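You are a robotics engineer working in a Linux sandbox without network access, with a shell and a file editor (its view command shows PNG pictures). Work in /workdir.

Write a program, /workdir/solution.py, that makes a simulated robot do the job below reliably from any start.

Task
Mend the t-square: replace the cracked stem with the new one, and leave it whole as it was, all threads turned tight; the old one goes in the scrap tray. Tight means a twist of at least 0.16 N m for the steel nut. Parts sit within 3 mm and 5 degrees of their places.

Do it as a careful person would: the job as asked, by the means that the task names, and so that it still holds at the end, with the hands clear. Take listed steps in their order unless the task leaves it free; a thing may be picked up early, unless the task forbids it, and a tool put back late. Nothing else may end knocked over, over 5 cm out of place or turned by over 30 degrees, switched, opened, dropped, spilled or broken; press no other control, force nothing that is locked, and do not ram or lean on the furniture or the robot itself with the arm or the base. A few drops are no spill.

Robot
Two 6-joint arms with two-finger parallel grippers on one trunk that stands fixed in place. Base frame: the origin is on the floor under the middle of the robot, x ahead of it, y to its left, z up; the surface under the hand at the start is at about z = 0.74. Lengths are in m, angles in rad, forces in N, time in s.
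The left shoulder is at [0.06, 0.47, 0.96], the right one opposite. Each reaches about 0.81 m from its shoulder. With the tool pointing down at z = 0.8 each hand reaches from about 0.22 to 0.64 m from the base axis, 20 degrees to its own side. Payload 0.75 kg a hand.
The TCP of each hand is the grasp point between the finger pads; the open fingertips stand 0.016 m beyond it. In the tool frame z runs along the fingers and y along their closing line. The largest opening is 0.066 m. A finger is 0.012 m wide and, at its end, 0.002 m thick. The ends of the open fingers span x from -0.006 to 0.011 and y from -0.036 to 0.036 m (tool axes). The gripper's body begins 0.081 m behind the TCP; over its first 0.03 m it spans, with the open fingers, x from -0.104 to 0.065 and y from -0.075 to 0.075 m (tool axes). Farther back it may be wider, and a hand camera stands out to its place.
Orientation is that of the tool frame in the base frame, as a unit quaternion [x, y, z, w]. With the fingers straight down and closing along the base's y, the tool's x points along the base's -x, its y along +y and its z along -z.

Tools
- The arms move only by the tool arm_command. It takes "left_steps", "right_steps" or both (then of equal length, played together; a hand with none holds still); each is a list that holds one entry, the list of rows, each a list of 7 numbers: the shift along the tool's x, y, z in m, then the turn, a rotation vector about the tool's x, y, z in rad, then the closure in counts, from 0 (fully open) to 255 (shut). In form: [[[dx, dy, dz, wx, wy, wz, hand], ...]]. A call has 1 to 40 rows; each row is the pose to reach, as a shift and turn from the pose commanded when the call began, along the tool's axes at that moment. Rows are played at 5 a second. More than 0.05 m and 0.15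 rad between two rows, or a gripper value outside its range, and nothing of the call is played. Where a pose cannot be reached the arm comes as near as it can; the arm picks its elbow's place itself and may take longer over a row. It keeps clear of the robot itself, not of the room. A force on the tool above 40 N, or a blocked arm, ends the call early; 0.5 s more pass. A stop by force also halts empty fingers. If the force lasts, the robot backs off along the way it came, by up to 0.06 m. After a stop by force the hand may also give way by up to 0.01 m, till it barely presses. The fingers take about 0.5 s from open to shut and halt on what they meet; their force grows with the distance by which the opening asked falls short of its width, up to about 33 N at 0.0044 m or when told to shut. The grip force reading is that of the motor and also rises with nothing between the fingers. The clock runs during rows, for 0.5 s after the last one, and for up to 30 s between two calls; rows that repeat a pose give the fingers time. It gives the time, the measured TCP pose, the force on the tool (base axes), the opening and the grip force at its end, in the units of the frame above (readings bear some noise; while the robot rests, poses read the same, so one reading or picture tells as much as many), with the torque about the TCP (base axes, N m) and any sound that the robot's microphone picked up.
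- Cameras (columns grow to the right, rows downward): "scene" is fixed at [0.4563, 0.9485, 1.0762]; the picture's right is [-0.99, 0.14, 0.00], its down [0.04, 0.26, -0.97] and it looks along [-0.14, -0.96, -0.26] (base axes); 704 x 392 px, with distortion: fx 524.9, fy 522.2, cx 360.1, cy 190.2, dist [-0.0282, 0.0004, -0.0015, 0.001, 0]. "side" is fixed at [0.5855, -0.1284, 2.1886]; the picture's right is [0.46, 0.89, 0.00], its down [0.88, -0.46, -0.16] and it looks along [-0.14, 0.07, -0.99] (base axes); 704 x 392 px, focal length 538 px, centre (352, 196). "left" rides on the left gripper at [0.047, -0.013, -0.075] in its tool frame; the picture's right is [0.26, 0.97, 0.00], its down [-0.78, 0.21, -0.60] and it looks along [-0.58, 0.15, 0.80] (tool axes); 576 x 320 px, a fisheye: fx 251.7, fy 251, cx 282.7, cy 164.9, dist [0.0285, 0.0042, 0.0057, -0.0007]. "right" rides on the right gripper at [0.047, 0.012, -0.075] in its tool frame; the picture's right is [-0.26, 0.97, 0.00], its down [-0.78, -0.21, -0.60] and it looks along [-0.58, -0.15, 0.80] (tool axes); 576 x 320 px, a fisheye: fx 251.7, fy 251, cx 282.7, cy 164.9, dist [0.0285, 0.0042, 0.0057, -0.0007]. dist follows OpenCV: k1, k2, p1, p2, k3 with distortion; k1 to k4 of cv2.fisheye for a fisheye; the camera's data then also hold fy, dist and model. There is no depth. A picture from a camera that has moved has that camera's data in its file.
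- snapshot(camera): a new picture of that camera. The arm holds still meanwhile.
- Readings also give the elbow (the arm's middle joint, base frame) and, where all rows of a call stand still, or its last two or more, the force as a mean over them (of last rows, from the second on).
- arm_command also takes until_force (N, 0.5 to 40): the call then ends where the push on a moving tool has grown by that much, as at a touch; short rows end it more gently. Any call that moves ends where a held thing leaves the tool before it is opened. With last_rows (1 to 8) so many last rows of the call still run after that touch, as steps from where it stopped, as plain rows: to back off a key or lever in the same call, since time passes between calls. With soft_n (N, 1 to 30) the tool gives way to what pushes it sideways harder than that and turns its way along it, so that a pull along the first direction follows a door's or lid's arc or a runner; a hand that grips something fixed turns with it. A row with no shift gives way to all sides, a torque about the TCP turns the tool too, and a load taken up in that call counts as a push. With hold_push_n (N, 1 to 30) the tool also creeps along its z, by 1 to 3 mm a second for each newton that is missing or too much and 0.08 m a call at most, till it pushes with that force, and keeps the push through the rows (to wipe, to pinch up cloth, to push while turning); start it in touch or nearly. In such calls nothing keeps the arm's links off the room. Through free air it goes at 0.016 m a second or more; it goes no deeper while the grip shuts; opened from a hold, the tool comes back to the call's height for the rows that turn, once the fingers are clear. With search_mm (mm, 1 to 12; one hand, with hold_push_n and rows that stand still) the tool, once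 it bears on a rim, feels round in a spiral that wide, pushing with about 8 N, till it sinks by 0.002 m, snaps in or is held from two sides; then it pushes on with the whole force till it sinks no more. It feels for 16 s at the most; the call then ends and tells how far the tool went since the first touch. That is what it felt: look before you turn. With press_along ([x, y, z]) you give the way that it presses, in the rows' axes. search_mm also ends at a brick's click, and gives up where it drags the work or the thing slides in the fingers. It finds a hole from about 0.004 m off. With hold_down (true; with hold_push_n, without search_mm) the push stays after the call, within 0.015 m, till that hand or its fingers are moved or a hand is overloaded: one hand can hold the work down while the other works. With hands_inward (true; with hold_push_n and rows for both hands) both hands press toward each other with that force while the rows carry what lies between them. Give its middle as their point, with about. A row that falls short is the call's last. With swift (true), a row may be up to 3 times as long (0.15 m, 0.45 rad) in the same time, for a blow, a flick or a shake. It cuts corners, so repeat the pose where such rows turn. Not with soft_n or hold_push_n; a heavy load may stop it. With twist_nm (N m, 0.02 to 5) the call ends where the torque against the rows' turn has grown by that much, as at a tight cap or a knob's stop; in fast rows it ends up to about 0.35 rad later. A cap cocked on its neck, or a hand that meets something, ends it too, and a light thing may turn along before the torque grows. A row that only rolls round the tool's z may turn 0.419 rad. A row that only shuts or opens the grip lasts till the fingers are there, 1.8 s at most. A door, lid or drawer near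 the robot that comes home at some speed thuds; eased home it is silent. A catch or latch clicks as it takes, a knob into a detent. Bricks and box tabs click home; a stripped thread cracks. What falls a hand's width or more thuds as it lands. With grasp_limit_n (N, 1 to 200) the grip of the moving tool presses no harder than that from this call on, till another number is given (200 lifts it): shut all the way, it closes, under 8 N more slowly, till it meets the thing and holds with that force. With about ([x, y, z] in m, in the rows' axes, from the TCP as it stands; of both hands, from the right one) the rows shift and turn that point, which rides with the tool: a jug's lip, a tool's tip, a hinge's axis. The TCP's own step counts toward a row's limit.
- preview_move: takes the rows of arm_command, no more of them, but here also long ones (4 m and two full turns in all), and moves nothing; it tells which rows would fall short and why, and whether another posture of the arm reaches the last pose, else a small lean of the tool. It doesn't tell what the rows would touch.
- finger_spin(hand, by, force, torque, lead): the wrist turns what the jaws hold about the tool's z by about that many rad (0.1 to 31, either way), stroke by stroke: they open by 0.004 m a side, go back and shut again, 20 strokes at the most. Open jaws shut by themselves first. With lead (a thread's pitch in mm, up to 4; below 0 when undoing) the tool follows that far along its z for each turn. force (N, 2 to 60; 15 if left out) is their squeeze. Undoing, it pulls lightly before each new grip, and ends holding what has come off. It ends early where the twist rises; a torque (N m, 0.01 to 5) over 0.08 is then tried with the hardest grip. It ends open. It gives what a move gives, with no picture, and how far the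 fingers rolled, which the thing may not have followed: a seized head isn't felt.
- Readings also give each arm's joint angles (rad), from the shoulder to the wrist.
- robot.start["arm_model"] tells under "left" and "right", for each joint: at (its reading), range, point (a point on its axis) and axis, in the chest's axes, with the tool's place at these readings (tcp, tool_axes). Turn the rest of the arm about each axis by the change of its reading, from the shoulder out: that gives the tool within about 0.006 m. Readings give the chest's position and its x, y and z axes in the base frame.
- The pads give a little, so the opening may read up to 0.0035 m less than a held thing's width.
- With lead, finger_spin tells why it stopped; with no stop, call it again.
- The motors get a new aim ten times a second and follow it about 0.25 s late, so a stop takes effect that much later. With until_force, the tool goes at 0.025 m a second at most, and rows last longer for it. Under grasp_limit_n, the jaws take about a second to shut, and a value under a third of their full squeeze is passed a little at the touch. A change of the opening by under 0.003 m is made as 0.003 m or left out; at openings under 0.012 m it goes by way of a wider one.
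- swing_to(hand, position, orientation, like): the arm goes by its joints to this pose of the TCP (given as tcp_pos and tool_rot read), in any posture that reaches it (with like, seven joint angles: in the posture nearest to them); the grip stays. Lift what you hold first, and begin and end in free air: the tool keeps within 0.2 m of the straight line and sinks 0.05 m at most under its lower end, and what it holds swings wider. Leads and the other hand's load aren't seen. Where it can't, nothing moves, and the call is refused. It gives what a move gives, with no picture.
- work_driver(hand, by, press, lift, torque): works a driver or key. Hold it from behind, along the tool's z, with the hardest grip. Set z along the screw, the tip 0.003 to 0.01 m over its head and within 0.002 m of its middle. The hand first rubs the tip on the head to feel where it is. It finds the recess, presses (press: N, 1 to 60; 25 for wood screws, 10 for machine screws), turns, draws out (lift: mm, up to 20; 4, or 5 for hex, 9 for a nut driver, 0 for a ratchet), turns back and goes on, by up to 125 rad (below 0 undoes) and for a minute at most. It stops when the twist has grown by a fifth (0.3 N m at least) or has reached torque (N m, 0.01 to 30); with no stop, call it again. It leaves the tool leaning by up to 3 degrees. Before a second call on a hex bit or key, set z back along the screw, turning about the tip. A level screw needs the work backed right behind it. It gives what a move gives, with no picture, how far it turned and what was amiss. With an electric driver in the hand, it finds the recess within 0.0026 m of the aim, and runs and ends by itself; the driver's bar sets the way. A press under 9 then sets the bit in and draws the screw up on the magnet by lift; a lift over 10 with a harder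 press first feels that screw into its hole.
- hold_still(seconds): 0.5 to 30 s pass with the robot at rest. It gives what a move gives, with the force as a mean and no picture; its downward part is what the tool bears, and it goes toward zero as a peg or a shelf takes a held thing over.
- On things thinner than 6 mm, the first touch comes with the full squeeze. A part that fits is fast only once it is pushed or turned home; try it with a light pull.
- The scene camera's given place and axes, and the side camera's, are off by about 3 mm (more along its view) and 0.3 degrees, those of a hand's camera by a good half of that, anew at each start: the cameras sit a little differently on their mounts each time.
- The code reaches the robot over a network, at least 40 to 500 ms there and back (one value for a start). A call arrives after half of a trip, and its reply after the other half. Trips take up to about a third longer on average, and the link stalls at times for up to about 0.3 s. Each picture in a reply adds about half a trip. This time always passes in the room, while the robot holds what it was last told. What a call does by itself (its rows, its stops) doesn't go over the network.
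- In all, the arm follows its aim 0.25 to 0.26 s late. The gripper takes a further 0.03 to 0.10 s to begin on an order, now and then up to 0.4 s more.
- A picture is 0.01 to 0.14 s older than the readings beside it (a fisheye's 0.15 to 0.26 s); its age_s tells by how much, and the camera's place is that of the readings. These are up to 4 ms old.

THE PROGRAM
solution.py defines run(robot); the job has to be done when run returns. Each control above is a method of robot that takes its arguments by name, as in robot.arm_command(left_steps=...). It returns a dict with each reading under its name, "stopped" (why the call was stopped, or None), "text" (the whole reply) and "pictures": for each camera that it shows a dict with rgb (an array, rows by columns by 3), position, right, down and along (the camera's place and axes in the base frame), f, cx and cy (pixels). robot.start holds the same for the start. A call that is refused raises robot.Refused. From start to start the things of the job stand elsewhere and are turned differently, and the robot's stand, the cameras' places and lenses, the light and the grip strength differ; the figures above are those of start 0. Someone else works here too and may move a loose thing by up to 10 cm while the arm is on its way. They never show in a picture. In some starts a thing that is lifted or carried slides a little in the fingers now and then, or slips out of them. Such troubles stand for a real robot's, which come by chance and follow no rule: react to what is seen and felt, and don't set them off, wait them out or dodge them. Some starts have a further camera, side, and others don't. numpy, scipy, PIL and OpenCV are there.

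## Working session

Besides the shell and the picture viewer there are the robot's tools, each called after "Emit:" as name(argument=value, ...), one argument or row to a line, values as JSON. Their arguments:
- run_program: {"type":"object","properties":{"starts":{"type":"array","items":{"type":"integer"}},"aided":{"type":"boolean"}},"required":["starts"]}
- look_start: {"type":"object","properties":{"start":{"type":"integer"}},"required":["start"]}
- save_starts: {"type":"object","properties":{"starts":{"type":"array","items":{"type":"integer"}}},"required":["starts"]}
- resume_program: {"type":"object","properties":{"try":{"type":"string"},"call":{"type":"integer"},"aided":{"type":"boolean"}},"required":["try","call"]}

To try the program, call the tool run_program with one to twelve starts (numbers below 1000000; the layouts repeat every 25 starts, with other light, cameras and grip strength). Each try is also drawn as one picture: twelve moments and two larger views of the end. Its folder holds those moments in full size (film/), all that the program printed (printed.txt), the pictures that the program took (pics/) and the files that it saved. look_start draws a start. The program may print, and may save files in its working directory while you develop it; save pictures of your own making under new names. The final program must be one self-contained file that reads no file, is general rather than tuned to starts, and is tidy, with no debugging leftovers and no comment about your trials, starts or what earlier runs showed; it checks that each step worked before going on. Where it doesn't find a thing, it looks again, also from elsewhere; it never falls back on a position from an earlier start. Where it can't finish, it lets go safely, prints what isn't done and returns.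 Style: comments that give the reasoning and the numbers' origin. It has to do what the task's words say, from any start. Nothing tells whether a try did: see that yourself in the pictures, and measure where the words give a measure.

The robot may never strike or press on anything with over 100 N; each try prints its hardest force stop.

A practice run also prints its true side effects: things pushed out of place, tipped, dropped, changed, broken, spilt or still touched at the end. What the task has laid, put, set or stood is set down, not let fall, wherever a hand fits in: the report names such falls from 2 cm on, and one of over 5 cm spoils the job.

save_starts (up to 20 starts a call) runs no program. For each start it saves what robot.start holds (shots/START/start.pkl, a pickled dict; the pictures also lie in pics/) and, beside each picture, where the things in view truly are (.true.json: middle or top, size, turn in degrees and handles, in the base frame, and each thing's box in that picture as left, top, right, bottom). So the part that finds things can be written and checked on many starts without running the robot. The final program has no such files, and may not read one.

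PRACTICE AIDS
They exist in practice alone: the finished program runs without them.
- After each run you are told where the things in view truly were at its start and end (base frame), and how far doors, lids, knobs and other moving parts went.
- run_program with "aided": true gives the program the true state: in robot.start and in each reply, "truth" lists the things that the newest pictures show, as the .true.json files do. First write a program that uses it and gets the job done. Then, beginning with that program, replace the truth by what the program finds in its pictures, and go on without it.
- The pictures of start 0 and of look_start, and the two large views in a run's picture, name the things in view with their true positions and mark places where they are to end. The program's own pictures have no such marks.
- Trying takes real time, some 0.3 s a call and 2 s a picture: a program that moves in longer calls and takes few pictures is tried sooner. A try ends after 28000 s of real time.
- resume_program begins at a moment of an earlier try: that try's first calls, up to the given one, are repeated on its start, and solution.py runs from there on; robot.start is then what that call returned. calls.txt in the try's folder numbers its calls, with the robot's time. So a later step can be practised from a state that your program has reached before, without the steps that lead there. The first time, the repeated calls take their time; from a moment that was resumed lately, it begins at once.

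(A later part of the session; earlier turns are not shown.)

```bash
cd /workdir && cat parts/40_arm.py parts/50_world.py
```

```text
# ---------------------------------------------------------------- the arms

class Setback(Exception):
    """A step did not go as it should; the text says how. It is looked at anew and tried again."""


MOVING = [0, 1, 3, 4, 5, 6]  # the third of the seven joints read is fixed
BIG, WRIST = slice(0, 3), slice(3, 6)
MIDDLING = np.array([0.0, 0.5, 1.4, 0.0, 1.25, 0.0])  # a posture at half reach, hand down
OPENING = 0.066
STROKE = 5.8  # the last joint has a range of 6.1 rad


def downward(yaw):
    """Fingers straight down, the side away from the camera (the tool's -x) facing `yaw`."""
    return turn(UP * yaw) @ np.diag([-1.0, 1.0, -1.0])


def heading(T):
    return np.arctan2(-T[1, 0], -T[0, 0])


def raised(T, height):
    return pose(UP * height) @ T


class Chain:
    """The arm's kinematics, from the axes that the robot gives at the start."""

    def __init__(self, model, chest):
        self.zero = np.array(model["at"])[MOVING]
        self.low, self.high = np.array(model["range"])[MOVING].T
        self.low[4] = 0.2  # a straight wrist would have to whirl round to follow a line
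        self.points = np.array(model["point"])[MOVING] + chest
        self.axes = unit(np.array(model["axis"])[MOVING])
        self.tool = pose(np.array(model["tcp"]) + chest,
                         Rotation.from_matrix(np.array(model["tool_axes"]).T).as_matrix())
        self.shoulder = self.points[1]
        self.roll_sense = float(np.sign(self.axes[5] @ self.tool[:3, 2]))

    def forward(self, q, jacobian=False):
        T, lines = np.eye(4), []
        for point, axis, R in zip(self.points, self.axes, turn(self.axes * (q - self.zero)[:, None])):
            lines.append((apply(T, point), T[:3, :3] @ axis))
            T = T @ about(point, R)
        T = T @ self.tool
        if not jacobian:
            return T
        points, axes = np.array(lines).transpose(1, 0, 2)
        return T, np.c_[np.cross(axes, T[:3, 3] - points), axes].T

    def solve(self, target, q):
        """Joint angles for a pose, near q; None if the arm does not get there."""
        q = np.array(q, float)
        for _ in range(40):
            T, J = self.forward(q, True)
            miss = gap(T, target)
            if np.abs(miss).max() < 1e-6:
                return q
            step = np.linalg.solve(J.T @ J + 1e-7 * np.eye(6), J.T @ miss)
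            q += step * min(1, 0.4 / np.abs(step).max())
            q[2] = max(q[2], self.low[2] + 0.02)  # the elbow stays up
        return None

    def allows(self, q, margin=0.04):
        return q is not None and (q > self.low + margin).all() and (q < self.high - margin).all()


def gap(a, b):
    """Shift and turn, in base axes, from pose a to pose b."""
    return np.r_[b[:3, 3] - a[:3, 3], turn_of(b[:3, :3] @ a[:3, :3].T)]


def shifted(T, step):
    step = np.r_[step, np.zeros(6)][:6]
    return pose(T[:3, 3] + step[:3], turn(step[3:]) @ T[:3, :3])


class Arm:
    """One arm, commanded in true poses of its TCP.

    Three things stand between a command and the fingertips. The joints hang below their command
    by a `sag`. Friction lets the big ones trail it by a further `play`, against the way they go;
    the light wrist joints only scatter by about 3 mrad. Both are learnt from every free move and
    added to the commands. And each joint reads off by an `offset` of up to some degrees, which is
    kept up to date from the hand camera's pictures.
    """

    SCATTER = 3e-3

    def __init__(self, robot, side):
        self.robot, self.side = robot, side
        self.chain = Chain(robot.start["arm_model"][side], np.array(robot.start["chest position"]))
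        self.offset = np.zeros(6)
        # For each joint a small Kalman filter over sag and play, begun with typical values in mrad.
        self.lag = np.c_[np.zeros(6), [2.5, 11, 6, 0, 0, 0]] * 1e-3
        self.lag_covariance = np.array([np.diag([10, play]) ** 2 for play in (1.5, 4, 3, 0, 0, 0)]) * 1e-6
        self.closure = 0.0
        self.take(robot.start)
        self.command = self.q.copy()
        self.mount = None  # the tool's pose in its camera's axes

    @property
    def sag(self):
        return self.lag[:, 0]

    def take(self, reply):
        """Notes a reply's readings. The TCP reads finer than the joints, so it refines them."""
        self.reply, side = reply, self.side
        q = np.array(reply[side + "_joint angles"])[MOVING]
        T, J = self.chain.forward(q, True)
        self.read = pose(reply[side + "_tcp_pos"], T[:3, :3])
        J = J[:3]
        self.q = q + J.T @ np.linalg.solve(J @ J.T + 0.02 * np.eye(3), self.read[:3, 3] - T[:3, 3])
        self.rest = self.read[:3, 3] - self.chain.forward(self.q)[:3, 3]
        self.opening = reply[side + "_gripper_width"]

    def bearing(self, T):
        out = T[:2, 3] - self.chain.shoulder[:2]
        return np.arctan2(out[1], out[0])

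    def true_pose(self, q):
        """Where the TCP truly is at these readings, and the Jacobian there."""
        T, J = self.chain.forward(q + self.offset, True)
        return shifted(T, self.rest), J

    @property
    def tool(self):
        return self.true_pose(self.q)[0]

    @property
    def aim(self):
        """The joints' angles without the wrist's scatter."""
        return np.r_[self.q[BIG], (self.command - self.sag)[WRIST]]

    def joints_at(self, T):
        """Joint angles for a true pose, the wrist within half a turn; None if out of reach."""
        chain, q = self.chain, MIDDLING.copy()
        q[0] = chain.zero[0] + wrap(self.bearing(T) - self.bearing(chain.tool)) * chain.axes[0, 2]
        q[5] = yaw_of(inverse(chain.forward(q)) @ T) * chain.roll_sense
        q = chain.solve(shifted(T, -self.rest), q)
        if q is not None:
            q -= self.offset
            q[5] = wrap(q[5])
        return q if chain.allows(q) else None

    def reaches(self, T, spare=0.0):
        """Whether the TCP gets to T, and by `spare` farther out, with some bend of the wrist to spare."""
        out = turn(UP * self.bearing(T))[:, 0]
        postures = (self.joints_at(shifted(T, out * way)) for way in {spare, 0.0})
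        return all(q is not None and q[4] > self.chain.low[4] + 0.1 for q in postures)

    def line(self, q, goal, speed):
        """Joint angles, one for each row, along a straight line from q to the joints `goal`."""
        a, b = self.chain.forward(q), self.chain.forward(goal)
        # The wrist cannot pass its stop, so the turn about the vertical follows the joints.
        axes = self.chain.axes
        spin = (goal[0] - q[0]) * np.sign(axes[0, 2]) + (goal[5] - q[5]) * np.sign(axes[5, 2])
        spin += wrap(yaw_of(b @ inverse(a)) - spin)
        rest = turn_of(turn(-UP * spin) @ b[:3, :3] @ a[:3, :3].T)
        count = int(np.ceil(max(np.linalg.norm(b[:3, 3] - a[:3, 3]) / (0.2 * speed),
                                (abs(spin) + np.linalg.norm(rest)) / 0.11, 1)))
        path = [q]
        for share in np.arange(1, count + 1) / count:
            T = pose(a[:3, 3] + share * (b[:3, 3] - a[:3, 3]),
                     turn(UP * spin * share) @ turn(rest * share) @ a[:3, :3])
            path.append(self.chain.solve(T, path[-1]))
            if not self.chain.allows(path[-1], 0.0):
                return self.arc(q, goal, speed)
        return path[1:]

    def arc(self, q, goal, speed):
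        """The joints' own way, for where the straight line would pass one of their stops."""
        travel = np.abs(goal - q)
        path = np.linspace(q, goal, 2 + int(max(0.7 * travel[BIG].sum() / (0.2 * speed), travel.sum() / 0.11)))
        heights = [self.chain.forward(joints)[2, 3] for joints in path]
        if min(heights) < min(heights[0], heights[-1]) - 0.01:
            raise Setback(f"the {self.side} arm cannot follow a way that it needs")
        return list(path[1:])

    def play_rows(self, rows, **options):
        """False if a stop that was asked for ended the rows; any other stop is a setback."""
        self.take(self.robot.arm_command(**{self.side + "_steps": [rows]}, **options))
        self.closure, stopped = rows[-1][6], self.reply["stopped"]
        if not stopped and "out of reach" not in self.reply["text"]:
            return True
        # The robot has changed the command by itself; the sag has to be learnt anew.
        self.command = self.q + self.sag
        self.lag_covariance[:, 0, 0] += 0.01**2
        if not options:
            raise Setback(f"the {self.side} arm did not get there ({stopped or 'out of reach'})")
        return False

    def send(self, commands):
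        """Plays joint commands as rows."""
        while commands:
            origin = inverse(self.chain.forward(self.command))
            steps = [step_of(origin @ self.chain.forward(c)) for c in commands[:40]]
            # Rows turn from the call's first pose, so a call ends before half a turn is reached.
            count = min([k for k, step in enumerate(steps) if np.linalg.norm(step[3:]) > 2.8] + [len(steps)])
            self.play_rows([[*map(float, step), self.closure] for step in steps[:count]])
            self.command, commands = commands[count - 1].copy(), commands[count:]

    def follow(self, path, free=True):
        """Moves the joints along a path, each pushed through its play; `free` if nothing is touched."""
        commands, start, last, way = [self.command], self.aim, self.aim, np.zeros(6)
        for q in path:
            moving = np.abs(q - last) > 4e-4
            way, last = np.where(moving, np.sign(q - last), way), np.where(moving, q, last)
            # The whole play would overshoot half of the time; a little less only falls short.
            commands.append(np.where(moving, q + self.sag + 0.9 * way * self.lag[:, 1], commands[-1]))
        self.send(commands[1:] + commands[-1:])
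        travel = np.abs(last - start)
        for joint, (lag, P) in enumerate(zip(self.lag, self.lag_covariance)):
            big = joint < 3
            # Both change with the posture: by about 1.5 and 0.2 % of the joints' travel.
            change = np.array([0.015, 0.002]) * travel[BIG].max() if big else np.array([0.004 * travel.max(), 0])
            P += np.diag(change**2 + [1e-3**2, 0])
            if free and (way[joint] or not big):
                H = np.array([1, way[joint]])
                gain = P @ H / (H @ P @ H + self.SCATTER**2)
                lag += gain * (self.command[joint] - self.q[joint] - H @ lag)
                lag[1] = np.clip(lag[1], 0, 0.025)
                P -= np.outer(gain, H @ P)

    def go(self, *poses, speed=0.15, free=True):
        """Straight lines through true poses."""
        path, q = [], self.aim
        for T in poses:
            goal = self.joints_at(T)
            if goal is None:
                raise Setback(f"the {self.side} arm cannot reach {np.round(T[:3, 3], 3)}")
            path += self.line(q, goal, speed)
            q = goal
        self.follow(path, free)

    def rise(self, height, speed):
        """Straight up from where the hand is; this works with the wrist wound to its end, too."""
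        T, J = self.chain.forward(self.aim, True)
        goal = self.chain.solve(raised(T, height), self.aim)
        if not self.chain.allows(goal, 0.0):  # then the shoulder alone has to do
            goal = self.aim + np.eye(6)[1] * height / J[2, 1]
        self.follow(self.line(self.aim, goal, speed))

    def miss(self, T, point):
        """How far the aim is from putting a point of the tool where T has it, and the Jacobian."""
        aimed, J = self.true_pose(self.aim)
        J[:3] += np.cross(J[3:].T, aimed[:3, :3] @ point).T
        return gap(aimed @ pose(point), T @ pose(point)), J

    def settle(self, T, height=1.5 * MM, lean=0.8 * DEG, point=(0, 0, 0)):
        """Brings a point of the tool where T has it: to within `height`, and exactly across."""
        for tries in range(8):
            miss, J = self.miss(T, point)
            ease = 1 + tries / 7
            # The big joints stick and jump by millimetres, so as few of them are moved as will do.
            for joints, axes in (([3, 4, 5], [0, 1, 5]), ([1, 3, 4, 5], [0, 1, 2, 5]), (range(6), range(6))):
                step = np.zeros(6)
                step[joints] = np.linalg.solve(J[np.ix_(axes, joints)], miss[axes])
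                rest = miss - J @ step
                if abs(rest[2]) < ease * height and np.linalg.norm(rest[3:5]) < ease * lean:
                    break
            if not step[BIG].any() and np.abs(step).max() < ease * 2e-3:
                return
            count = int(np.abs(step).max() / 0.03) + 1
            self.follow([self.aim + step * (k + 1) / count for k in range(count)])

    def feel_down(self, T, point, depth, stir=0.0):
        """Lowers a point of the tool through where T has it, and `depth` farther.

        Only the shoulder lowers, so the point runs on a known arc however that joint sticks,
        and the wrist is set for the arc to pass through the place. With `stir`, the wrist then
        circles that wide around it.
        """
        miss, J = self.miss(T, point)
        joints, axes = [1, 3, 4, 5], [0, 1, 2, 5]
        solve = np.zeros((6, 4))
        solve[joints] = np.linalg.inv(J[np.ix_(axes, joints)])
        start, contact = self.aim, self.aim + solve @ miss[axes]
        last = max(contact[1] - depth / J[2, 1], start[1] + 1e-3)
        path = []
        for k, shoulder in enumerate(np.linspace(start[1], last, 24 if stir else 8)):
            radius, phase = stir * min(1, (k + 1) / 14), k * np.pi / 3.5
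            path.append(contact + solve @ [radius * np.cos(phase), radius * np.sin(phase), 0,
                                           radius / 0.1 * np.sin(0.4 * phase)])
            path[-1][1] = shoulder
        path.append(np.r_[contact[0], last, contact[2:]])
        self.follow(path, free=False)

    def roll(self, angle, rate=0.4, **options):
        """Turns the last joint alone: by `angle` about the tool's z, `rate` rad a row."""
        count = max(1, int(np.ceil(abs(angle) / rate)))
        rows = [[0, 0, 0, 0, 0, float(angle * k / count), self.closure] for k in range(1, count + 1)]
        if not self.play_rows(rows, **options):
            return False
        self.command[5] += angle * self.chain.roll_sense
        self.lag_covariance[WRIST, 0, 0] += (0.004 * wrap(angle)) ** 2
        return True

    def wind(self, to):
        """Rolls the tool to an angle, counted about its z from the middle of the wrist's range."""
        if abs(to - self.rolled) > 0.05:
            self.roll(to - self.rolled)

    @property
    def upright(self):
        return self.tool[2, 2] < -np.cos(4 * DEG)

    @property
    def rolled(self):
        return self.q[5] * self.chain.roll_sense

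    def jaws(self, opening, press=0.0):
        """Opens or shuts the fingers to a width, the arm standing still.

        The big joints are first commanded to where they are, or the hand would press on what it
        takes, spring back from what it lets go, and creep while the wrist turns. Afterwards the
        command sinks by `press`; the soft joints make about 1 N of each mm.
        """
        easy = np.r_[(self.q + self.sag)[BIG], self.command[WRIST]]
        last = easy - np.linalg.solve(self.chain.forward(easy, True)[1], np.r_[UP * press, 0, 0, 0])
        origin = inverse(self.chain.forward(self.command))
        closure = float(np.clip(255 * (1 - opening / OPENING), 0, 255))
        self.play_rows([[*map(float, step_of(origin @ self.chain.forward(q))), hand]
                        for q, hand in ((easy, self.closure), (easy, closure), (last, closure))])
        self.command = last


# ---------------------------------------------------------------- what is where

MAT = 0.74


class Thing:
    """Something that stands on the mat; its x, y and yaw are part of the map."""

    def __init__(self, name, shape, index):
        self.name, self.shape, self.span = name, shape, slice(index, index + 3)
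        self.known, self.missed = False, 0


class Map:
    """A Kalman filter over both arms' joint offsets and the things' places.

    A picture shows only how a thing lies to the camera. But things lie level at known heights,
    which gives the hand's true lean and height, and the arm's travel between pictures sorts
    out the rest.
    """

    def __init__(self, arms):
        self.arms = arms
        self.spans = {arm: slice(6 * k, 6 * k + 6) for k, arm in enumerate(arms)}
        self.state = np.zeros(6 * len(arms))
        self.covariance = np.zeros((len(self.state),) * 2)
        self.last = {arm: arm.read for arm in arms}
        for arm in arms:
            self.doubt(arm, 5 * MM, 3.5 * DEG, MIDDLING)  # "some millimetres and mostly 2 to 6 degrees"

    def add(self, name, shape):
        thing = Thing(name, shape, len(self.state))
        self.state = np.r_[self.state, 0, 0, 0]
        self.covariance = np.pad(self.covariance, (0, 3))
        return thing

    def pose(self, thing):
        x, y, yaw = self.state[thing.span]
        return flat_pose(x, y, MAT, yaw)

    def move(self, thing, T):
        self.state[thing.span] = T[0, 3], T[1, 3], yaw_of(T)

    def loosen(self, thing, shift, angle):
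        self.covariance[thing.span, thing.span] += np.diag([shift, shift, angle]) ** 2

    def doubt(self, arm, shift, angle, q):
        """Lets the arm's offsets be off by as much more as moves its tool that far in posture q."""
        J = arm.true_pose(q)[1]
        back = np.linalg.solve(J.T @ J + 1e-3 * np.eye(6), J.T)
        self.covariance[self.spans[arm], self.spans[arm]] += back @ spread(shift, angle) @ back.T

    def drift(self, arm):
        """Sag and backlash change with posture: by about 2 % of the way, and with the wrist's turn."""
        moved = gap(self.last[arm], arm.read)
        way, turned = np.linalg.norm(moved[:3]), np.linalg.norm(moved[3:])
        self.last[arm] = arm.read
        self.doubt(arm, min(0.25 * MM + 0.02 * way + 0.6 * MM * turned, 4 * MM),
                   min(0.1 * DEG + 3 * DEG * way + 0.2 * DEG * turned, 1.0 * DEG), arm.q)

    def expect(self, arm, thing):
        """The thing's pose in camera axes, how the state moves it, and its covariance."""
        (tool, J), T = arm.true_pose(arm.q), self.pose(thing)
        camera = arm.mount @ inverse(tool)
        H = np.zeros((6, len(self.state)))
        H[:, self.spans[arm]] = -carry_over(camera @ pose(tool[:3, 3])) @ J
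        H[:, thing.span] = carry_over(camera @ pose(T[:3, 3]))[:, [0, 1, 5]]
        return camera @ T, H, H @ self.covariance @ H.T

    def sighted(self, arm, thing, T):
        """Sets a thing's place anew, known to 8 mm and 3 degrees along the camera's line of sight."""
        self.move(thing, T)
        self.covariance[thing.span, :] = self.covariance[:, thing.span] = 0
        self.loosen(thing, 0.3, 1.0)
        seen, H, _ = self.expect(arm, thing)
        own = inverse(seen @ pose(thing.shape.points.mean(0)))
        x, y, z = own[:3, 3]
        H = np.array([[1, 0, -x / z, 0, 0, 0], [0, 1, -y / z, 0, 0, 0], [0, 0, 0, 0, 0, 1]]) @ carry_over(own) @ H
        shared = H @ self.covariance
        self.covariance -= shared.T @ np.linalg.solve(shared @ H.T + np.diag([8 * MM, 8 * MM, 3 * DEG]) ** 2, shared)

    def correct(self, arm, thing, found):
        expected, H, prior = self.expect(arm, thing)
        step = step_of(found.T @ inverse(expected))
        if step @ np.linalg.solve(prior, step) > 8**2:  # it has moved, or a picture has misled the map
            self.loosen(thing, 15 * MM, 2 * DEG)
            self.doubt(arm, 3 * MM, 1.5 * DEG, arm.q)
            _, H, prior = self.expect(arm, thing)
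            note("SURPRISE", thing.name)  # DEV
        gain = self.covariance @ H.T @ np.linalg.inv(prior)
        self.state = self.state + gain @ step
        self.covariance = self.covariance - gain @ (prior - found.covariance) @ gain.T
        self.covariance = (self.covariance + self.covariance.T) / 2
        for each in self.arms:
            each.offset = self.state[self.spans[each]].copy()
```

```bash
cd /workdir && cat parts/70_hands.py
```

```text
# ---------------------------------------------------------------- finding, taking and setting down

def pinch(point, facing, lean, depth):
    """The tool with its pads at a point and its tips `depth` beyond, leaning back from `facing`."""
    axes = turn(UP * facing) @ turn((0, -lean, 0)) @ downward(0)
    return pose(point, axes) @ pose((-3 * MM, 0, depth - TIP))  # the tip's middle is 3 mm off the TCP


def shank_grip(along, facing, lean):
    """Across a stem's shank (mm from its holes, degrees of lean), the tips 2 mm past its underside."""
    return pinch((along * MM, 0, STEM_HEIGHT / 2), facing, lean * DEG, 5.5 * MM)


class Hands(Bench):
    """The moves that every step is made of."""

    CLEAR = 0.09  # with the TCP this high over the mat, the fingertips pass over everything
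    ROOM = 0.015  # the jaws open this much wider than a part
    NUT_GRIP = TIP + 4.5 * MM  # height of the TCP over a nut: the pads cover its knurled ring
    SPARE = 0.008  # reach kept in hand for what a closer look may change

    tray_pushed = False

    def travel(self, arm, T):
        """To a pose by way of the clear height."""
        now, level = arm.tool, max(MAT + self.CLEAR, T[2, 3])
        if np.linalg.norm(now[:2, 3] - T[:2, 3]) < 0.008 and abs(wrap(heading(now) - heading(T))) < 0.2:
            return arm.go(T, speed=0.06)
        ways = [raised(now, min(level, MAT + self.CLEAR) - now[2, 3])] if now[2, 3] < MAT + self.CLEAR - 0.005 else []
        arm.go(*ways, raised(T, level - T[2, 3]), T)

    def check(self, arm, *things):
        """Takes a picture and makes sure by it that things are where they were."""
        view = self.snap(arm)
        for thing in things:
            if thing is self.tray:  # its thin walls look alike, so it is never taken as well known
                self.map.loosen(thing, 5 * MM, 1.5 * DEG)
            # Without its stem, the grey board stands out too little from the mat to be missed.
            if not self.look(view, thing) and (thing is not self.board or self.new.sure):
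                thing.known = False
                raise Setback(f"the {thing.name} is not where it was")
        return view

    # ---- searching

    def look_out(self, points, height, turned=0.0):
        """Takes the nearer hand to see some points from a height over them; None if it cannot."""
        point = np.mean(points, 0)
        arm, other = (self.left, self.right) if point[1] > -0.1 else (self.right, self.left)
        bearing = arm.bearing(pose(point))
        # A held stem would swing far, so with one the hand keeps its heading.
        carrying = any(part.shape is STEM for part in self.held_by(arm))
        R = arm.tool[:3, :3] if carrying else downward(bearing / 2 + turned)
        # The camera is 75 mm over the TCP and 47 mm behind it. Its view begins straight below it
        # and is free of the fingers from about 8 to 25 degrees ahead of that.
        behind = unit(R[:, 0] * [1, 1, 0])
        middle, near = np.tan(np.array([20, 8]) * DEG) * (height + 0.075) - 0.047
        upright = pose(UP * height + behind * max(middle, near + ((points - point) @ behind).max()), R)
        # What lies too far out is seen with the hand leaning back.
        for lean in np.arange(0, 41, 5) * DEG:
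            T = pose(point, turn(-lean * turn(UP * bearing)[:, 1])) @ upright
            # The hand stays clear of the trunk, and of what stands at the ends of the table.
            T[:2, 3] = max(T[0, 3], 0.24), np.clip(T[1, 3], -0.48, 0.48)
            if arm.reaches(T, 0.015):
                if np.linalg.norm((T - other.tool)[:2, 3]) < 0.25 and not self.held_by(other):
                    self.stand_by(other)
                self.travel(arm, T)
                if not self.held_by(arm) and arm.closure:
                    arm.jaws(OPENING)
                return self.snap(arm)
        return None

    def stand_by(self, arm):
        """Takes a hand out of the other's way, to its own side."""
        self.travel(arm, pose((0.34, np.sign(arm.chain.shoulder[1]) * 0.3, MAT + 0.2), downward(0)))

    def sweep(self, near, height):
        """Pictures around a point first, then all over the table."""
        around = [near + 0.08 * np.array([np.cos(a), np.sin(a)]) for a in np.arange(6) * np.pi / 3]
        table = [np.array([x, y]) for x in np.arange(0.34, 0.7, 1.2 * height) for y in np.arange(-0.45, 0.46, 0.15)]
        points = [near] + around + sorted(table, key=lambda p: np.linalg.norm(p - near))
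        return filter(None, (self.look_out([[*point, MAT + 0.02]], height) for point in points))

    def outline(self, item):
        return apply(self.where(item), item.shape.points)

    def find_thing(self, thing, near):
        for view in self.sweep(np.array(near), 0.22):
            if self.spot_thing(view, thing, False):
                # It has to show again in a picture aimed straight at it.
                view = self.look_out(self.outline(thing), 0.19)
                if view and self.spot_thing(view, thing, True):
                    thing.known = True
                    return True
        return False

    def find_part(self, part, near):
        """A part has to show at one place from two sides, the hand's shadow falling differently."""
        height = 0.22 if part.shape is STEM else 0.1  # a nut has to be some 25 pixels wide to be told
        sightings = []
        for view in self.sweep(near, height):
            for turned in (None, 1, -1):
                view = self.look_out(self.outline(part), 0.85 * height, turned) if turned else view
                if view is None:
                    break
                for thing in self.things:
                    self.look(view, thing)
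                merit, middle = self.spot_part(view, part), self.outline(part).mean(0)
                if merit:
                    sightings.append((merit, middle, part.place, part.flat))
                    same = [entry for entry in sightings if np.linalg.norm(entry[1] - middle) < 0.012]
                    if len(same) > 1 and sum(entry[0] for entry in same) > 60:
                        part.place, part.flat = max(same, key=lambda entry: entry[0])[2:]
                        self.regain(part)
                        return True
                elif not turned:
                    break
        return False

    def find(self, item, near=None):
        near = self.outline(item).mean(0)[:2] if near is None else near
        if item.missed > 3 or not (self.find_thing if item in self.things else self.find_part)(item, near):
            item.missed += 1
            if item is self.new.holder is self.board:  # the board looks different if the stem has left it
                self.lose(self.new)
            raise Setback(f"the {item.name} is nowhere to be seen, or cannot be got at")

    # ---- taking

    @staticmethod
    def holds(arm, part):
        # The pads give, so the opening reads up to 3.5 mm less than the width.
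        return -3.5 * MM < arm.opening - part.width < 1.5 * MM

    def see_lying(self, view, part):
        """Where a part lies. On the bare mat, less is known of the camera's own height and lean."""
        shift, angle = (3, 5 if part in self.nuts else 2) if not part.flat else ((2, 2, 0.5), (0.3, 0.3, 2)) if part.holder else ((2, 2, 1.2), (0.5, 0.5, 2))
        if self.see(view, part, leeway(shift, angle, part.shape.points.mean(0))) is False:
            raise self.lose(part)

    def see_held(self, view, part):
        """Where a held part is in the fingers: it can slide and swivel between the pads."""
        A = carry_over(inverse(part.place) @ pose(UP * 0.012))
        free = spread(np.array([1.5, 0.5, 1.5]) * MM, np.array([1, 3, 0.7]) * DEG)
        if not self.holds(view.arm, part) or self.see(view, part, A @ free @ A.T, (3, 8)) is False:
            raise Setback(f"the {part.name} has slipped in the fingers")

    def intrusion(self, T, part):
        """How far the hand at T, open around a part, reaches down into other things."""
        # A finger's blade widens from its tip: by 0.43 outward, 0.2 toward the camera and 0.36 away.
        blades = [(x, side * (part.width / 2 / MM + y), 16.7 - max(0, (y - 11) / 0.43, (x - 9) / 0.2, (-3 - x) / 0.36))
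                  for x in range(-15, 16, 3) for y in range(3, 28, 4) for side in (1, -1)]
        body = [(x, y, -71) for x in np.linspace(-104, 65, 12) for y in np.linspace(-75, 75, 11)]  # with 10 mm to spare
        points = apply(T, np.array(blades + body) * MM)
        return max(0, (MAT + self.height_at(points, [part])[0] - points[:, 2]).max() + 0.3 * MM)

    def gripping(self, part, grip):
        """The tool's pose for a grip (in the part's axes), kept off what lies beside the part."""
        T = self.where(part) @ grip
        return raised(T, self.intrusion(T, part))

    def nut_grips(self, nut):
        """Across the ring, however the nut lies, with the hand leaning by 30 degrees at most.

        First come the grips from which it can be laid level, then those with the least leans.
        """
        T, grips = self.where(nut), []
        bearing = self.left.bearing(T)
        for facing in bearing - yaw_of(T) + np.arange(0, 360, 10) * DEG:
            for swivel in np.arange(-165, 166, 15) * DEG:
                grip = (pinch(UP * 8 * MM, facing, swivel, 3.5 * MM) if swivel
                        else pose(UP * self.NUT_GRIP, downward(facing)))
                lean = np.pi - tilt_of(T @ grip)
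                if lean < 31 * DEG:
                    cost = 10 * abs(self.overtilt(inverse(grip))) + swivel**2 + 2 * lean**2
                    grips.append((cost + 0.01 * abs(wrap(heading(T @ grip) - bearing)), grip))
        return [grip for _, grip in sorted(grips, key=lambda entry: entry[0])]

    def strip_grips(self):
        """Across the strip, the tips 2.5 mm over its underside.

        Best is its middle, upright, with the wrist least turned at the jig; the rest are for after a fall.
        """
        straight = self.left.bearing(self.where(self.jig)) - yaw_of(self.where(self.jig))
        facings = sorted((np.pi / 2, -np.pi / 2), key=lambda a: abs(wrap(a - straight)))
        grips = [pinch((0, along * MM, 2.5 * MM), facing, lean * DEG, 0)
                 for along in (0, 15, -15, 28, -28) for lean in (0, 12, 24, -12, -24) for facing in facings]
        return [grip for grip in grips if tilt_of(self.where(self.strip) @ grip) > 149 * DEG]

    def head_grips(self):
        """Just behind the head, from where the camera sees both holes, leaning as far as the seat needs."""
        grips = [shank_grip(49, 0, lean) for lean in (8, 13, 18, 23)]
        seat = self.where(self.jig) @ self.old.home
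        return [grip for grip in grips[:-1] if self.left.reaches(raised(seat, 0.04) @ grip, 0.012)] + grips[-1:]

    @staticmethod
    def tail_grips():
        """For the right hand. The less it leans back, the farther out it holds, to keep 25 mm from the left one."""
        return [shank_grip(along, np.pi, lean) for along, lean in ((252, 20), (252, 14), (258, 8), (265, 3))]

    def fallen_grips(self, arm, stem, facing, goal):
        """Anywhere along a fallen stem, as long as the hand can then lay it at `goal`."""
        places = (205, 175, 145, 115, 85) if facing else (49, 80, 110, 140, 170, 200)
        grips = [shank_grip(along, facing, lean) for along in places for lean in (8, 18, 0, -10)]
        return [grip for grip in grips if tilt_of(self.where(stem) @ grip) > 145 * DEG
                and all(arm.reaches(raised(goal @ grip, up), self.SPARE) for up in (0, 0.06, 0.12))]

    def grips(self, part):
        """The left hand's ways to take a part, in the part's axes, the best first."""
        if part.shape is STEM:
            return self.head_grips()
        return self.strip_grips() if part is self.strip else self.nut_grips(part)

    def choose(self, arm, part, grips):
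        """The first of some grips that the arm reaches and that leaves the fingers room."""
        for grip in grips:
            T = self.where(part) @ grip
            if (self.intrusion(T, part) < 4.5 * MM
                    and all(arm.reaches(raised(T, up), self.SPARE / 2) for up in (0, 0.05))):
                return grip
        return None

    def shut_on(self, arm, part, press=0.0):
        arm.jaws(0, press)
        if not self.holds(arm, part):
            if arm.opening < part.width / 2 and not isinstance(part.holder, Arm):
                raise self.lose(part)
            raise Setback(f"the fingers did not get hold of the {part.name}")

    def take_over(self, arm, part, grip):
        """Notes that the part is in the hand. The pads have drawn it to their middle and in line."""
        self.hand_to(part, arm)
        part.missed = 0
        part.place = nudge(step_of(part.place @ grip) * [1, 0, 1, 1, 1, 0]) @ inverse(grip)

    def take(self, arm, part, grips=None):
        """Picks a part up by one of some grips, and lifts it straight till it is above the studs."""
        if part.holder is not arm:
            grip = self.choose(arm, part, self.grips(part) if grips is None else grips)
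            if grip is None:
                self.lose(part)
                part.missed += 1
                if part.shape is not STEM:
                    self.dislodge(part)
                raise Setback(f"the {arm.side} hand cannot get at the {part.name}")
            self.travel(arm, raised(self.gripping(part, grip), 0.035))
            arm.jaws(part.width + self.ROOM)
            for _ in range(2):  # once from above, once with the fingers around it
                self.see_lying(self.check(arm, part.holder or self.jig), part)
                part.sure = False
                if arm.tool[2, 3] > self.gripping(part, grip)[2, 3] + 0.01:
                    arm.go(self.gripping(part, grip), speed=0.04)
            arm.settle(self.gripping(part, grip))
            rep(arm, "at " + part.name, self.where(part))  # DEV
            self.shut_on(arm, part)
            self.take_over(arm, part, grip)
        self.lift(arm, part)

    def fingertip(self, point, way):
        """The pose of the shut left hand with its tip at a point, a finger's back facing along `way`."""
        bearing = self.left.bearing(pose(point))
        return pinch(point, bearing + wrap(np.arctan2(way[1], way[0]) + np.pi / 2 - bearing, np.pi), 0, 0)

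    def shove(self, point, way):
        arm, T = self.left, self.fingertip(point, way)
        self.travel(arm, raised(T, 0.035))
        arm.jaws(0)
        self.check(arm, self.jig)
        arm.go(T, speed=0.04)
        arm.settle(T)
        arm.go(shifted(T, way), speed=0.025, free=False)
        arm.rise(0.05, speed=0.08)

    def dislodge(self, part):
        """Makes room around a fallen part that the fingers cannot get around.

        A tray close to it is pushed 35 mm away, which still counts as its place. Failing that, the part
        itself is pushed, which also makes it fall flat if it leans or stands on edge.
        """
        tray, outline = self.where(self.tray), self.outline(part)
        across = apply(inverse(tray), outline)[:, 1]
        if not self.tray_pushed and 0.065 < np.abs(across).min() < 0.1:
            away, self.tray_pushed = -np.sign(across[0]) * tray[:3, 1], True
            self.shove(tray[:3, 3] + 0.055 * away + 0.014 * UP, 0.042 * away)  # from inside, at the far wall
            self.map.move(self.tray, shifted(tray, 0.035 * away))
            return self.map.loosen(self.tray, 8 * MM, 4 * DEG)
        T, middle, pushes = self.where(part), outline.mean(0), []
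        yaw = np.arctan2(-T[0, 1], T[1, 1])
        for way, side, _ in turn(UP * (yaw + np.arange(8) * np.pi / 4)[:, None]).transpose(0, 2, 1):
            behind = ((outline - middle) @ way)[np.abs((outline - middle) @ side) < 6 * MM].min()
            tip = np.r_[(middle + (behind - 7 * MM) * way)[:2], outline[:, 2].max() - 6 * MM]
            for length in (0.02, 0.04, 0.07):
                track = np.array([tip + way * x + side * y for x in np.arange(-8 * MM, length + 12 * MM, 2 * MM)
                                  for y in np.arange(-9, 10, 3) * MM])
                tip[2] = max(tip[2], MAT + self.height_at(track)[0].max() + 2 * MM)
                end = flat_pose(*middle + way * length, yaw) @ pose(-part.shape.middle)
                if (tip[2] < outline[:, 2].max() - 3 * MM and end[0, 3] > 0.34  # well behind the table's front edge
                        and all(self.gaps(part, shifted(T, way * x)).min() > -3 * MM for x in np.linspace(0.01, length, 6))
                        and all(self.left.reaches(self.fingertip(tip + way * x, way), self.SPARE) for x in (0, length))):
                    part.place = raised(end, -self.gaps(part, end).min())
                    useless = self.choose(self.left, part, self.grips(part)) is None
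                    pushes.append((useless, length, tip.copy(), way * (length + 3 * MM)))
        part.place = T
        if pushes:
            self.shove(*min(pushes, key=lambda push: push[:2])[2:])

    def lift(self, arm, part):
        """Straight up till all of the part is above the studs, also if it turns out to droop."""
        for tries in range(3):
            rise = MAT + STUD_TOP + 0.012 - self.outline(part)[:, 2].min()
            if tries and rise < 0.01:
                break
            if rise > 0.003:
                arm.rise(rise, speed=0.04)
            self.see_held(self.check(arm, self.jig) if arm is self.left else self.snap(arm), part)

    # ---- setting down

    def level(self, part, position):
        """A level pose at a position, turned as the part is now."""
        return flat_pose(*position, yaw_of(self.where(part)))

    def overtilt(self, place):
        """By how much a part is tilted in the fingers beyond what a lean of the hand makes up for."""
        swivel = np.arctan2(-place[0, 2], -place[2, 2])
        # The hand's body stands out less on the camera's side, so it can lean farther that way.
        return swivel - np.clip(swivel, -25 * DEG, 45 * DEG)

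    def laying(self, part):
        """The tool's pose, over a level spot, that lays the held part there as level as can be."""
        level = about(apply(part.place, part.shape.middle), turn((0, -self.overtilt(part.place), 0))) @ part.place
        return raised(inverse(level), -apply(inverse(level) @ part.place, part.shape.points)[:, 2].min())

    def free_place(self, arm, part):
        """The nearest spot where the held part can lie flat, with room for the hand around it."""
        height, taken = (a.reshape(self.bare.shape) for a in self.height_at(self.CHART.reshape(-1, 3)))
        unknown = ~self.bare & (height < MM)
        distance = lambda to: self.CELL * cv2.distanceTransform((~to).astype(np.uint8), cv2.DIST_L2, 3)
        home, laying, spots = self.where(self.jig) @ part.home, self.laying(part), []
        # On the jig's plate a part stays in view of the studs, which is worth a longer way.
        for base, extra in ((PLATE_TOP, 0), (0, 0.06)):
            free = ((distance(taken | (np.abs(height - base) > MM)) > 0.006) & (distance(height > base + MM) > 0.022)
                    & ((distance(unknown) > 0.012) | (base > 0)))
            cells = np.argwhere(free[::2, ::2]) * 2
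            for quarter in (0, 1, -1):
                yaw = yaw_of(arm.tool @ inverse(laying)) + quarter * np.pi / 2
                rim = np.rint(apply(flat_pose(0, 0, 0, yaw), part.shape.points[::3])[:, :2] / self.CELL).astype(int)
                rows, columns = np.clip(cells[:, None] + rim, 0, np.array(free.shape) - 1).T
                for place in self.CHART[tuple(cells[free[rows, columns].all(0)].T)]:
                    spots.append((np.linalg.norm((place - home[:3, 3])[:2]) + extra + 0.01 * abs(quarter), place + UP * base, yaw))
        too_far = np.inf
        for _, place, yaw in sorted(spots, key=lambda entry: entry[0]):
            T, out = flat_pose(*place, yaw), np.linalg.norm((place - arm.chain.shoulder)[:2])
            if out < too_far and self.intrusion(T @ laying, part) < 3 * MM:
                if all(arm.reaches(raised(T @ laying, up), 2 * self.SPARE) for up in (0, 0.06)):
                    return T
                too_far = max(out, 0.55)
        raise Setback(f"there is no free place for the {part.name}")

    def set_aside(self, arm, part):
        """Lays the held part on a free spot. If it cannot be laid level, it has to be found anew."""
        T = self.free_place(arm, part)
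        holder = self.jig if T[2, 3] > MAT + MM else None
        spot = inverse(self.where(holder)) @ T
        at = lambda gap: raised(self.where(holder) @ spot @ self.laying(part), gap)
        arm.go(at((arm.tool - at(0))[2, 3]))
        if holder is None:
            self.check(arm, self.tray, self.jig)
        arm.go(at(0.012), speed=0.1)
        self.see_held(self.check(arm, self.jig), part)
        for push in (1.0, 1.5, 2.0, 2.5):
            arm.go(at(-push * MM), speed=0.02, free=push == 1.0)
            if (arm.tool - at(0))[2, 3] < 1.0 * MM:
                break
        rep(arm, "set down", T)  # DEV
        tilted = abs(self.overtilt(part.place)) > 25 * DEG  # a nut rights itself from up to 40 degrees
        self.release(arm, part, holder, spot[2, 3])
        arm.rise(0.035, speed=0.08)
        if tilted:
            self.lose(part)
        else:
            self.see_lying(self.check(arm, self.jig), part)
            part.sure = True

    def lay_down(self, arm, part):
        """Lowers the held part onto a free spot, or else onto whatever is beneath it, and lets go."""
        with suppress(Setback):
            self.travel(arm, raised(self.free_place(arm, part) @ self.laying(part), 0.02))
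        arm.rise(2 * MM - self.gaps(part, self.where(part)).min(), speed=0.04)
        arm.jaws(part.width + 0.012)
        self.lose(part)

    def lay_stem(self, arm, stem, thing, place, gap):
        """Carries the held stem to a place on a thing, and lets go `gap` over it."""
        at = lambda height: raised(self.where(thing) @ place, height) @ inverse(stem.place)
        for height, speed in ((0.06, 0.15), (0.035, 0.08), (0.012, 0.05)):
            arm.go(at(height), speed=speed)
            self.see_held(self.check(arm, thing), stem)
        arm.go(at(gap), speed=0.02)
        self.release(arm, stem, thing, place[2, 3])
        arm.rise(0.12, speed=0.1)
        self.see_lying(self.check(arm, thing), stem)

    def release(self, arm, part, holder, height):
        """Opens the jaws over a support, at `height` in its holder's axes."""
        arm.jaws(part.width + 0.012)
        self.hand_to(part, holder)
        middle = part.shape.middle
        part.place = flat_pose(*apply(part.place, middle)[:2], height, yaw_of(part.place)) @ pose(-middle * [1, 1, 0])
        part.flat = True

    def put_on(self, arm, part, seat):
        """Threads the held part's holes over the studs, lowers it to a height and lets go.

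        A nut is first given half a turn, so that its thread holds it.
        """
        def at(height):
            T = self.where(self.jig) @ pose(np.r_[part.home[:2, 3], height])
            return (self.level(part, T[:3, 3]) if part in self.nuts else T) @ inverse(part.place)

        def sunk():
            self.see_held(self.check(arm, self.jig), part)
            S = inverse(self.where(self.jig) @ pose(np.r_[part.home[:2, 3], STUD_TOP])) @ self.where(part); note("   over studs", S[:3, 3] * 1e3, turn_of(S[:3, :3]) / DEG, arm.reply["left_force"])  # DEV
            return MAT + STUD_TOP - self.where(part)[2, 3]

        arm.go(at(STUD_TOP + 0.012))
        for tries in range(8):
            sunk()
            arm.go(at(STUD_TOP + 4.5 * MM), speed=0.03)
            arm.settle(at(STUD_TOP + 4.5 * MM), height=2.2 * MM, point=part.place[:3, 3])
            sunk()
            arm.feel_down(at(STUD_TOP), part.place[:3, 3], 4 * MM)
            depth = sunk()
            if depth < 2 * MM:
                arm.feel_down(at(STUD_TOP - depth), part.place[:3, 3], 3.5 * MM, stir=(1.6 + 0.2 * tries) * MM)
                depth = sunk()
            if 0.8 * MM < depth < 2 * MM:
                arm.feel_down(at(STUD_TOP - depth), part.place[:3, 3], 3 * MM)
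                depth = sunk()
            if depth > 2 * MM:
                break
            arm.rise(0.01, speed=0.04)
        else:
            raise Setback(f"the {part.name} did not go over the studs")
        for _ in range(6):
            height = self.where(part)[2, 3] - MAT
            if height < seat + 1.0 * MM:
                break
            arm.go(at(max(seat - 1.0 * MM, height - 8 * MM)), speed=0.025, free=False)
            rep(arm, "lowering", self.where(self.jig))  # DEV
        sunk()
        if part in self.nuts and arm.upright:
            arm.wind(min(arm.rolled + np.pi, STROKE / 2))
        self.release(arm, part, self.jig, seat)
        part.place, part.on_studs = pose(np.r_[part.home[:2, 3], seat]), True

    def recover(self):
        """After a setback: makes sure what the hands still hold, and lifts them clear."""
        for arm in (self.left, self.right):
            for part in self.held_by(arm):
                arm.jaws(0)
                if not self.holds(arm, part):
                    self.lose(part)
                elif part.missed:  # a second setback with one grip: it had better be taken anew
                    self.lay_down(arm, part)
                else:
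                    part.missed = 1
            if not self.held_by(arm) and arm.closure == 255:
                arm.jaws(max(arm.opening + 0.012, 0.03))
            rise = MAT + self.CLEAR - arm.tool[2, 3]
            if rise > 0.003:
                arm.rise(rise, speed=0.05)
```

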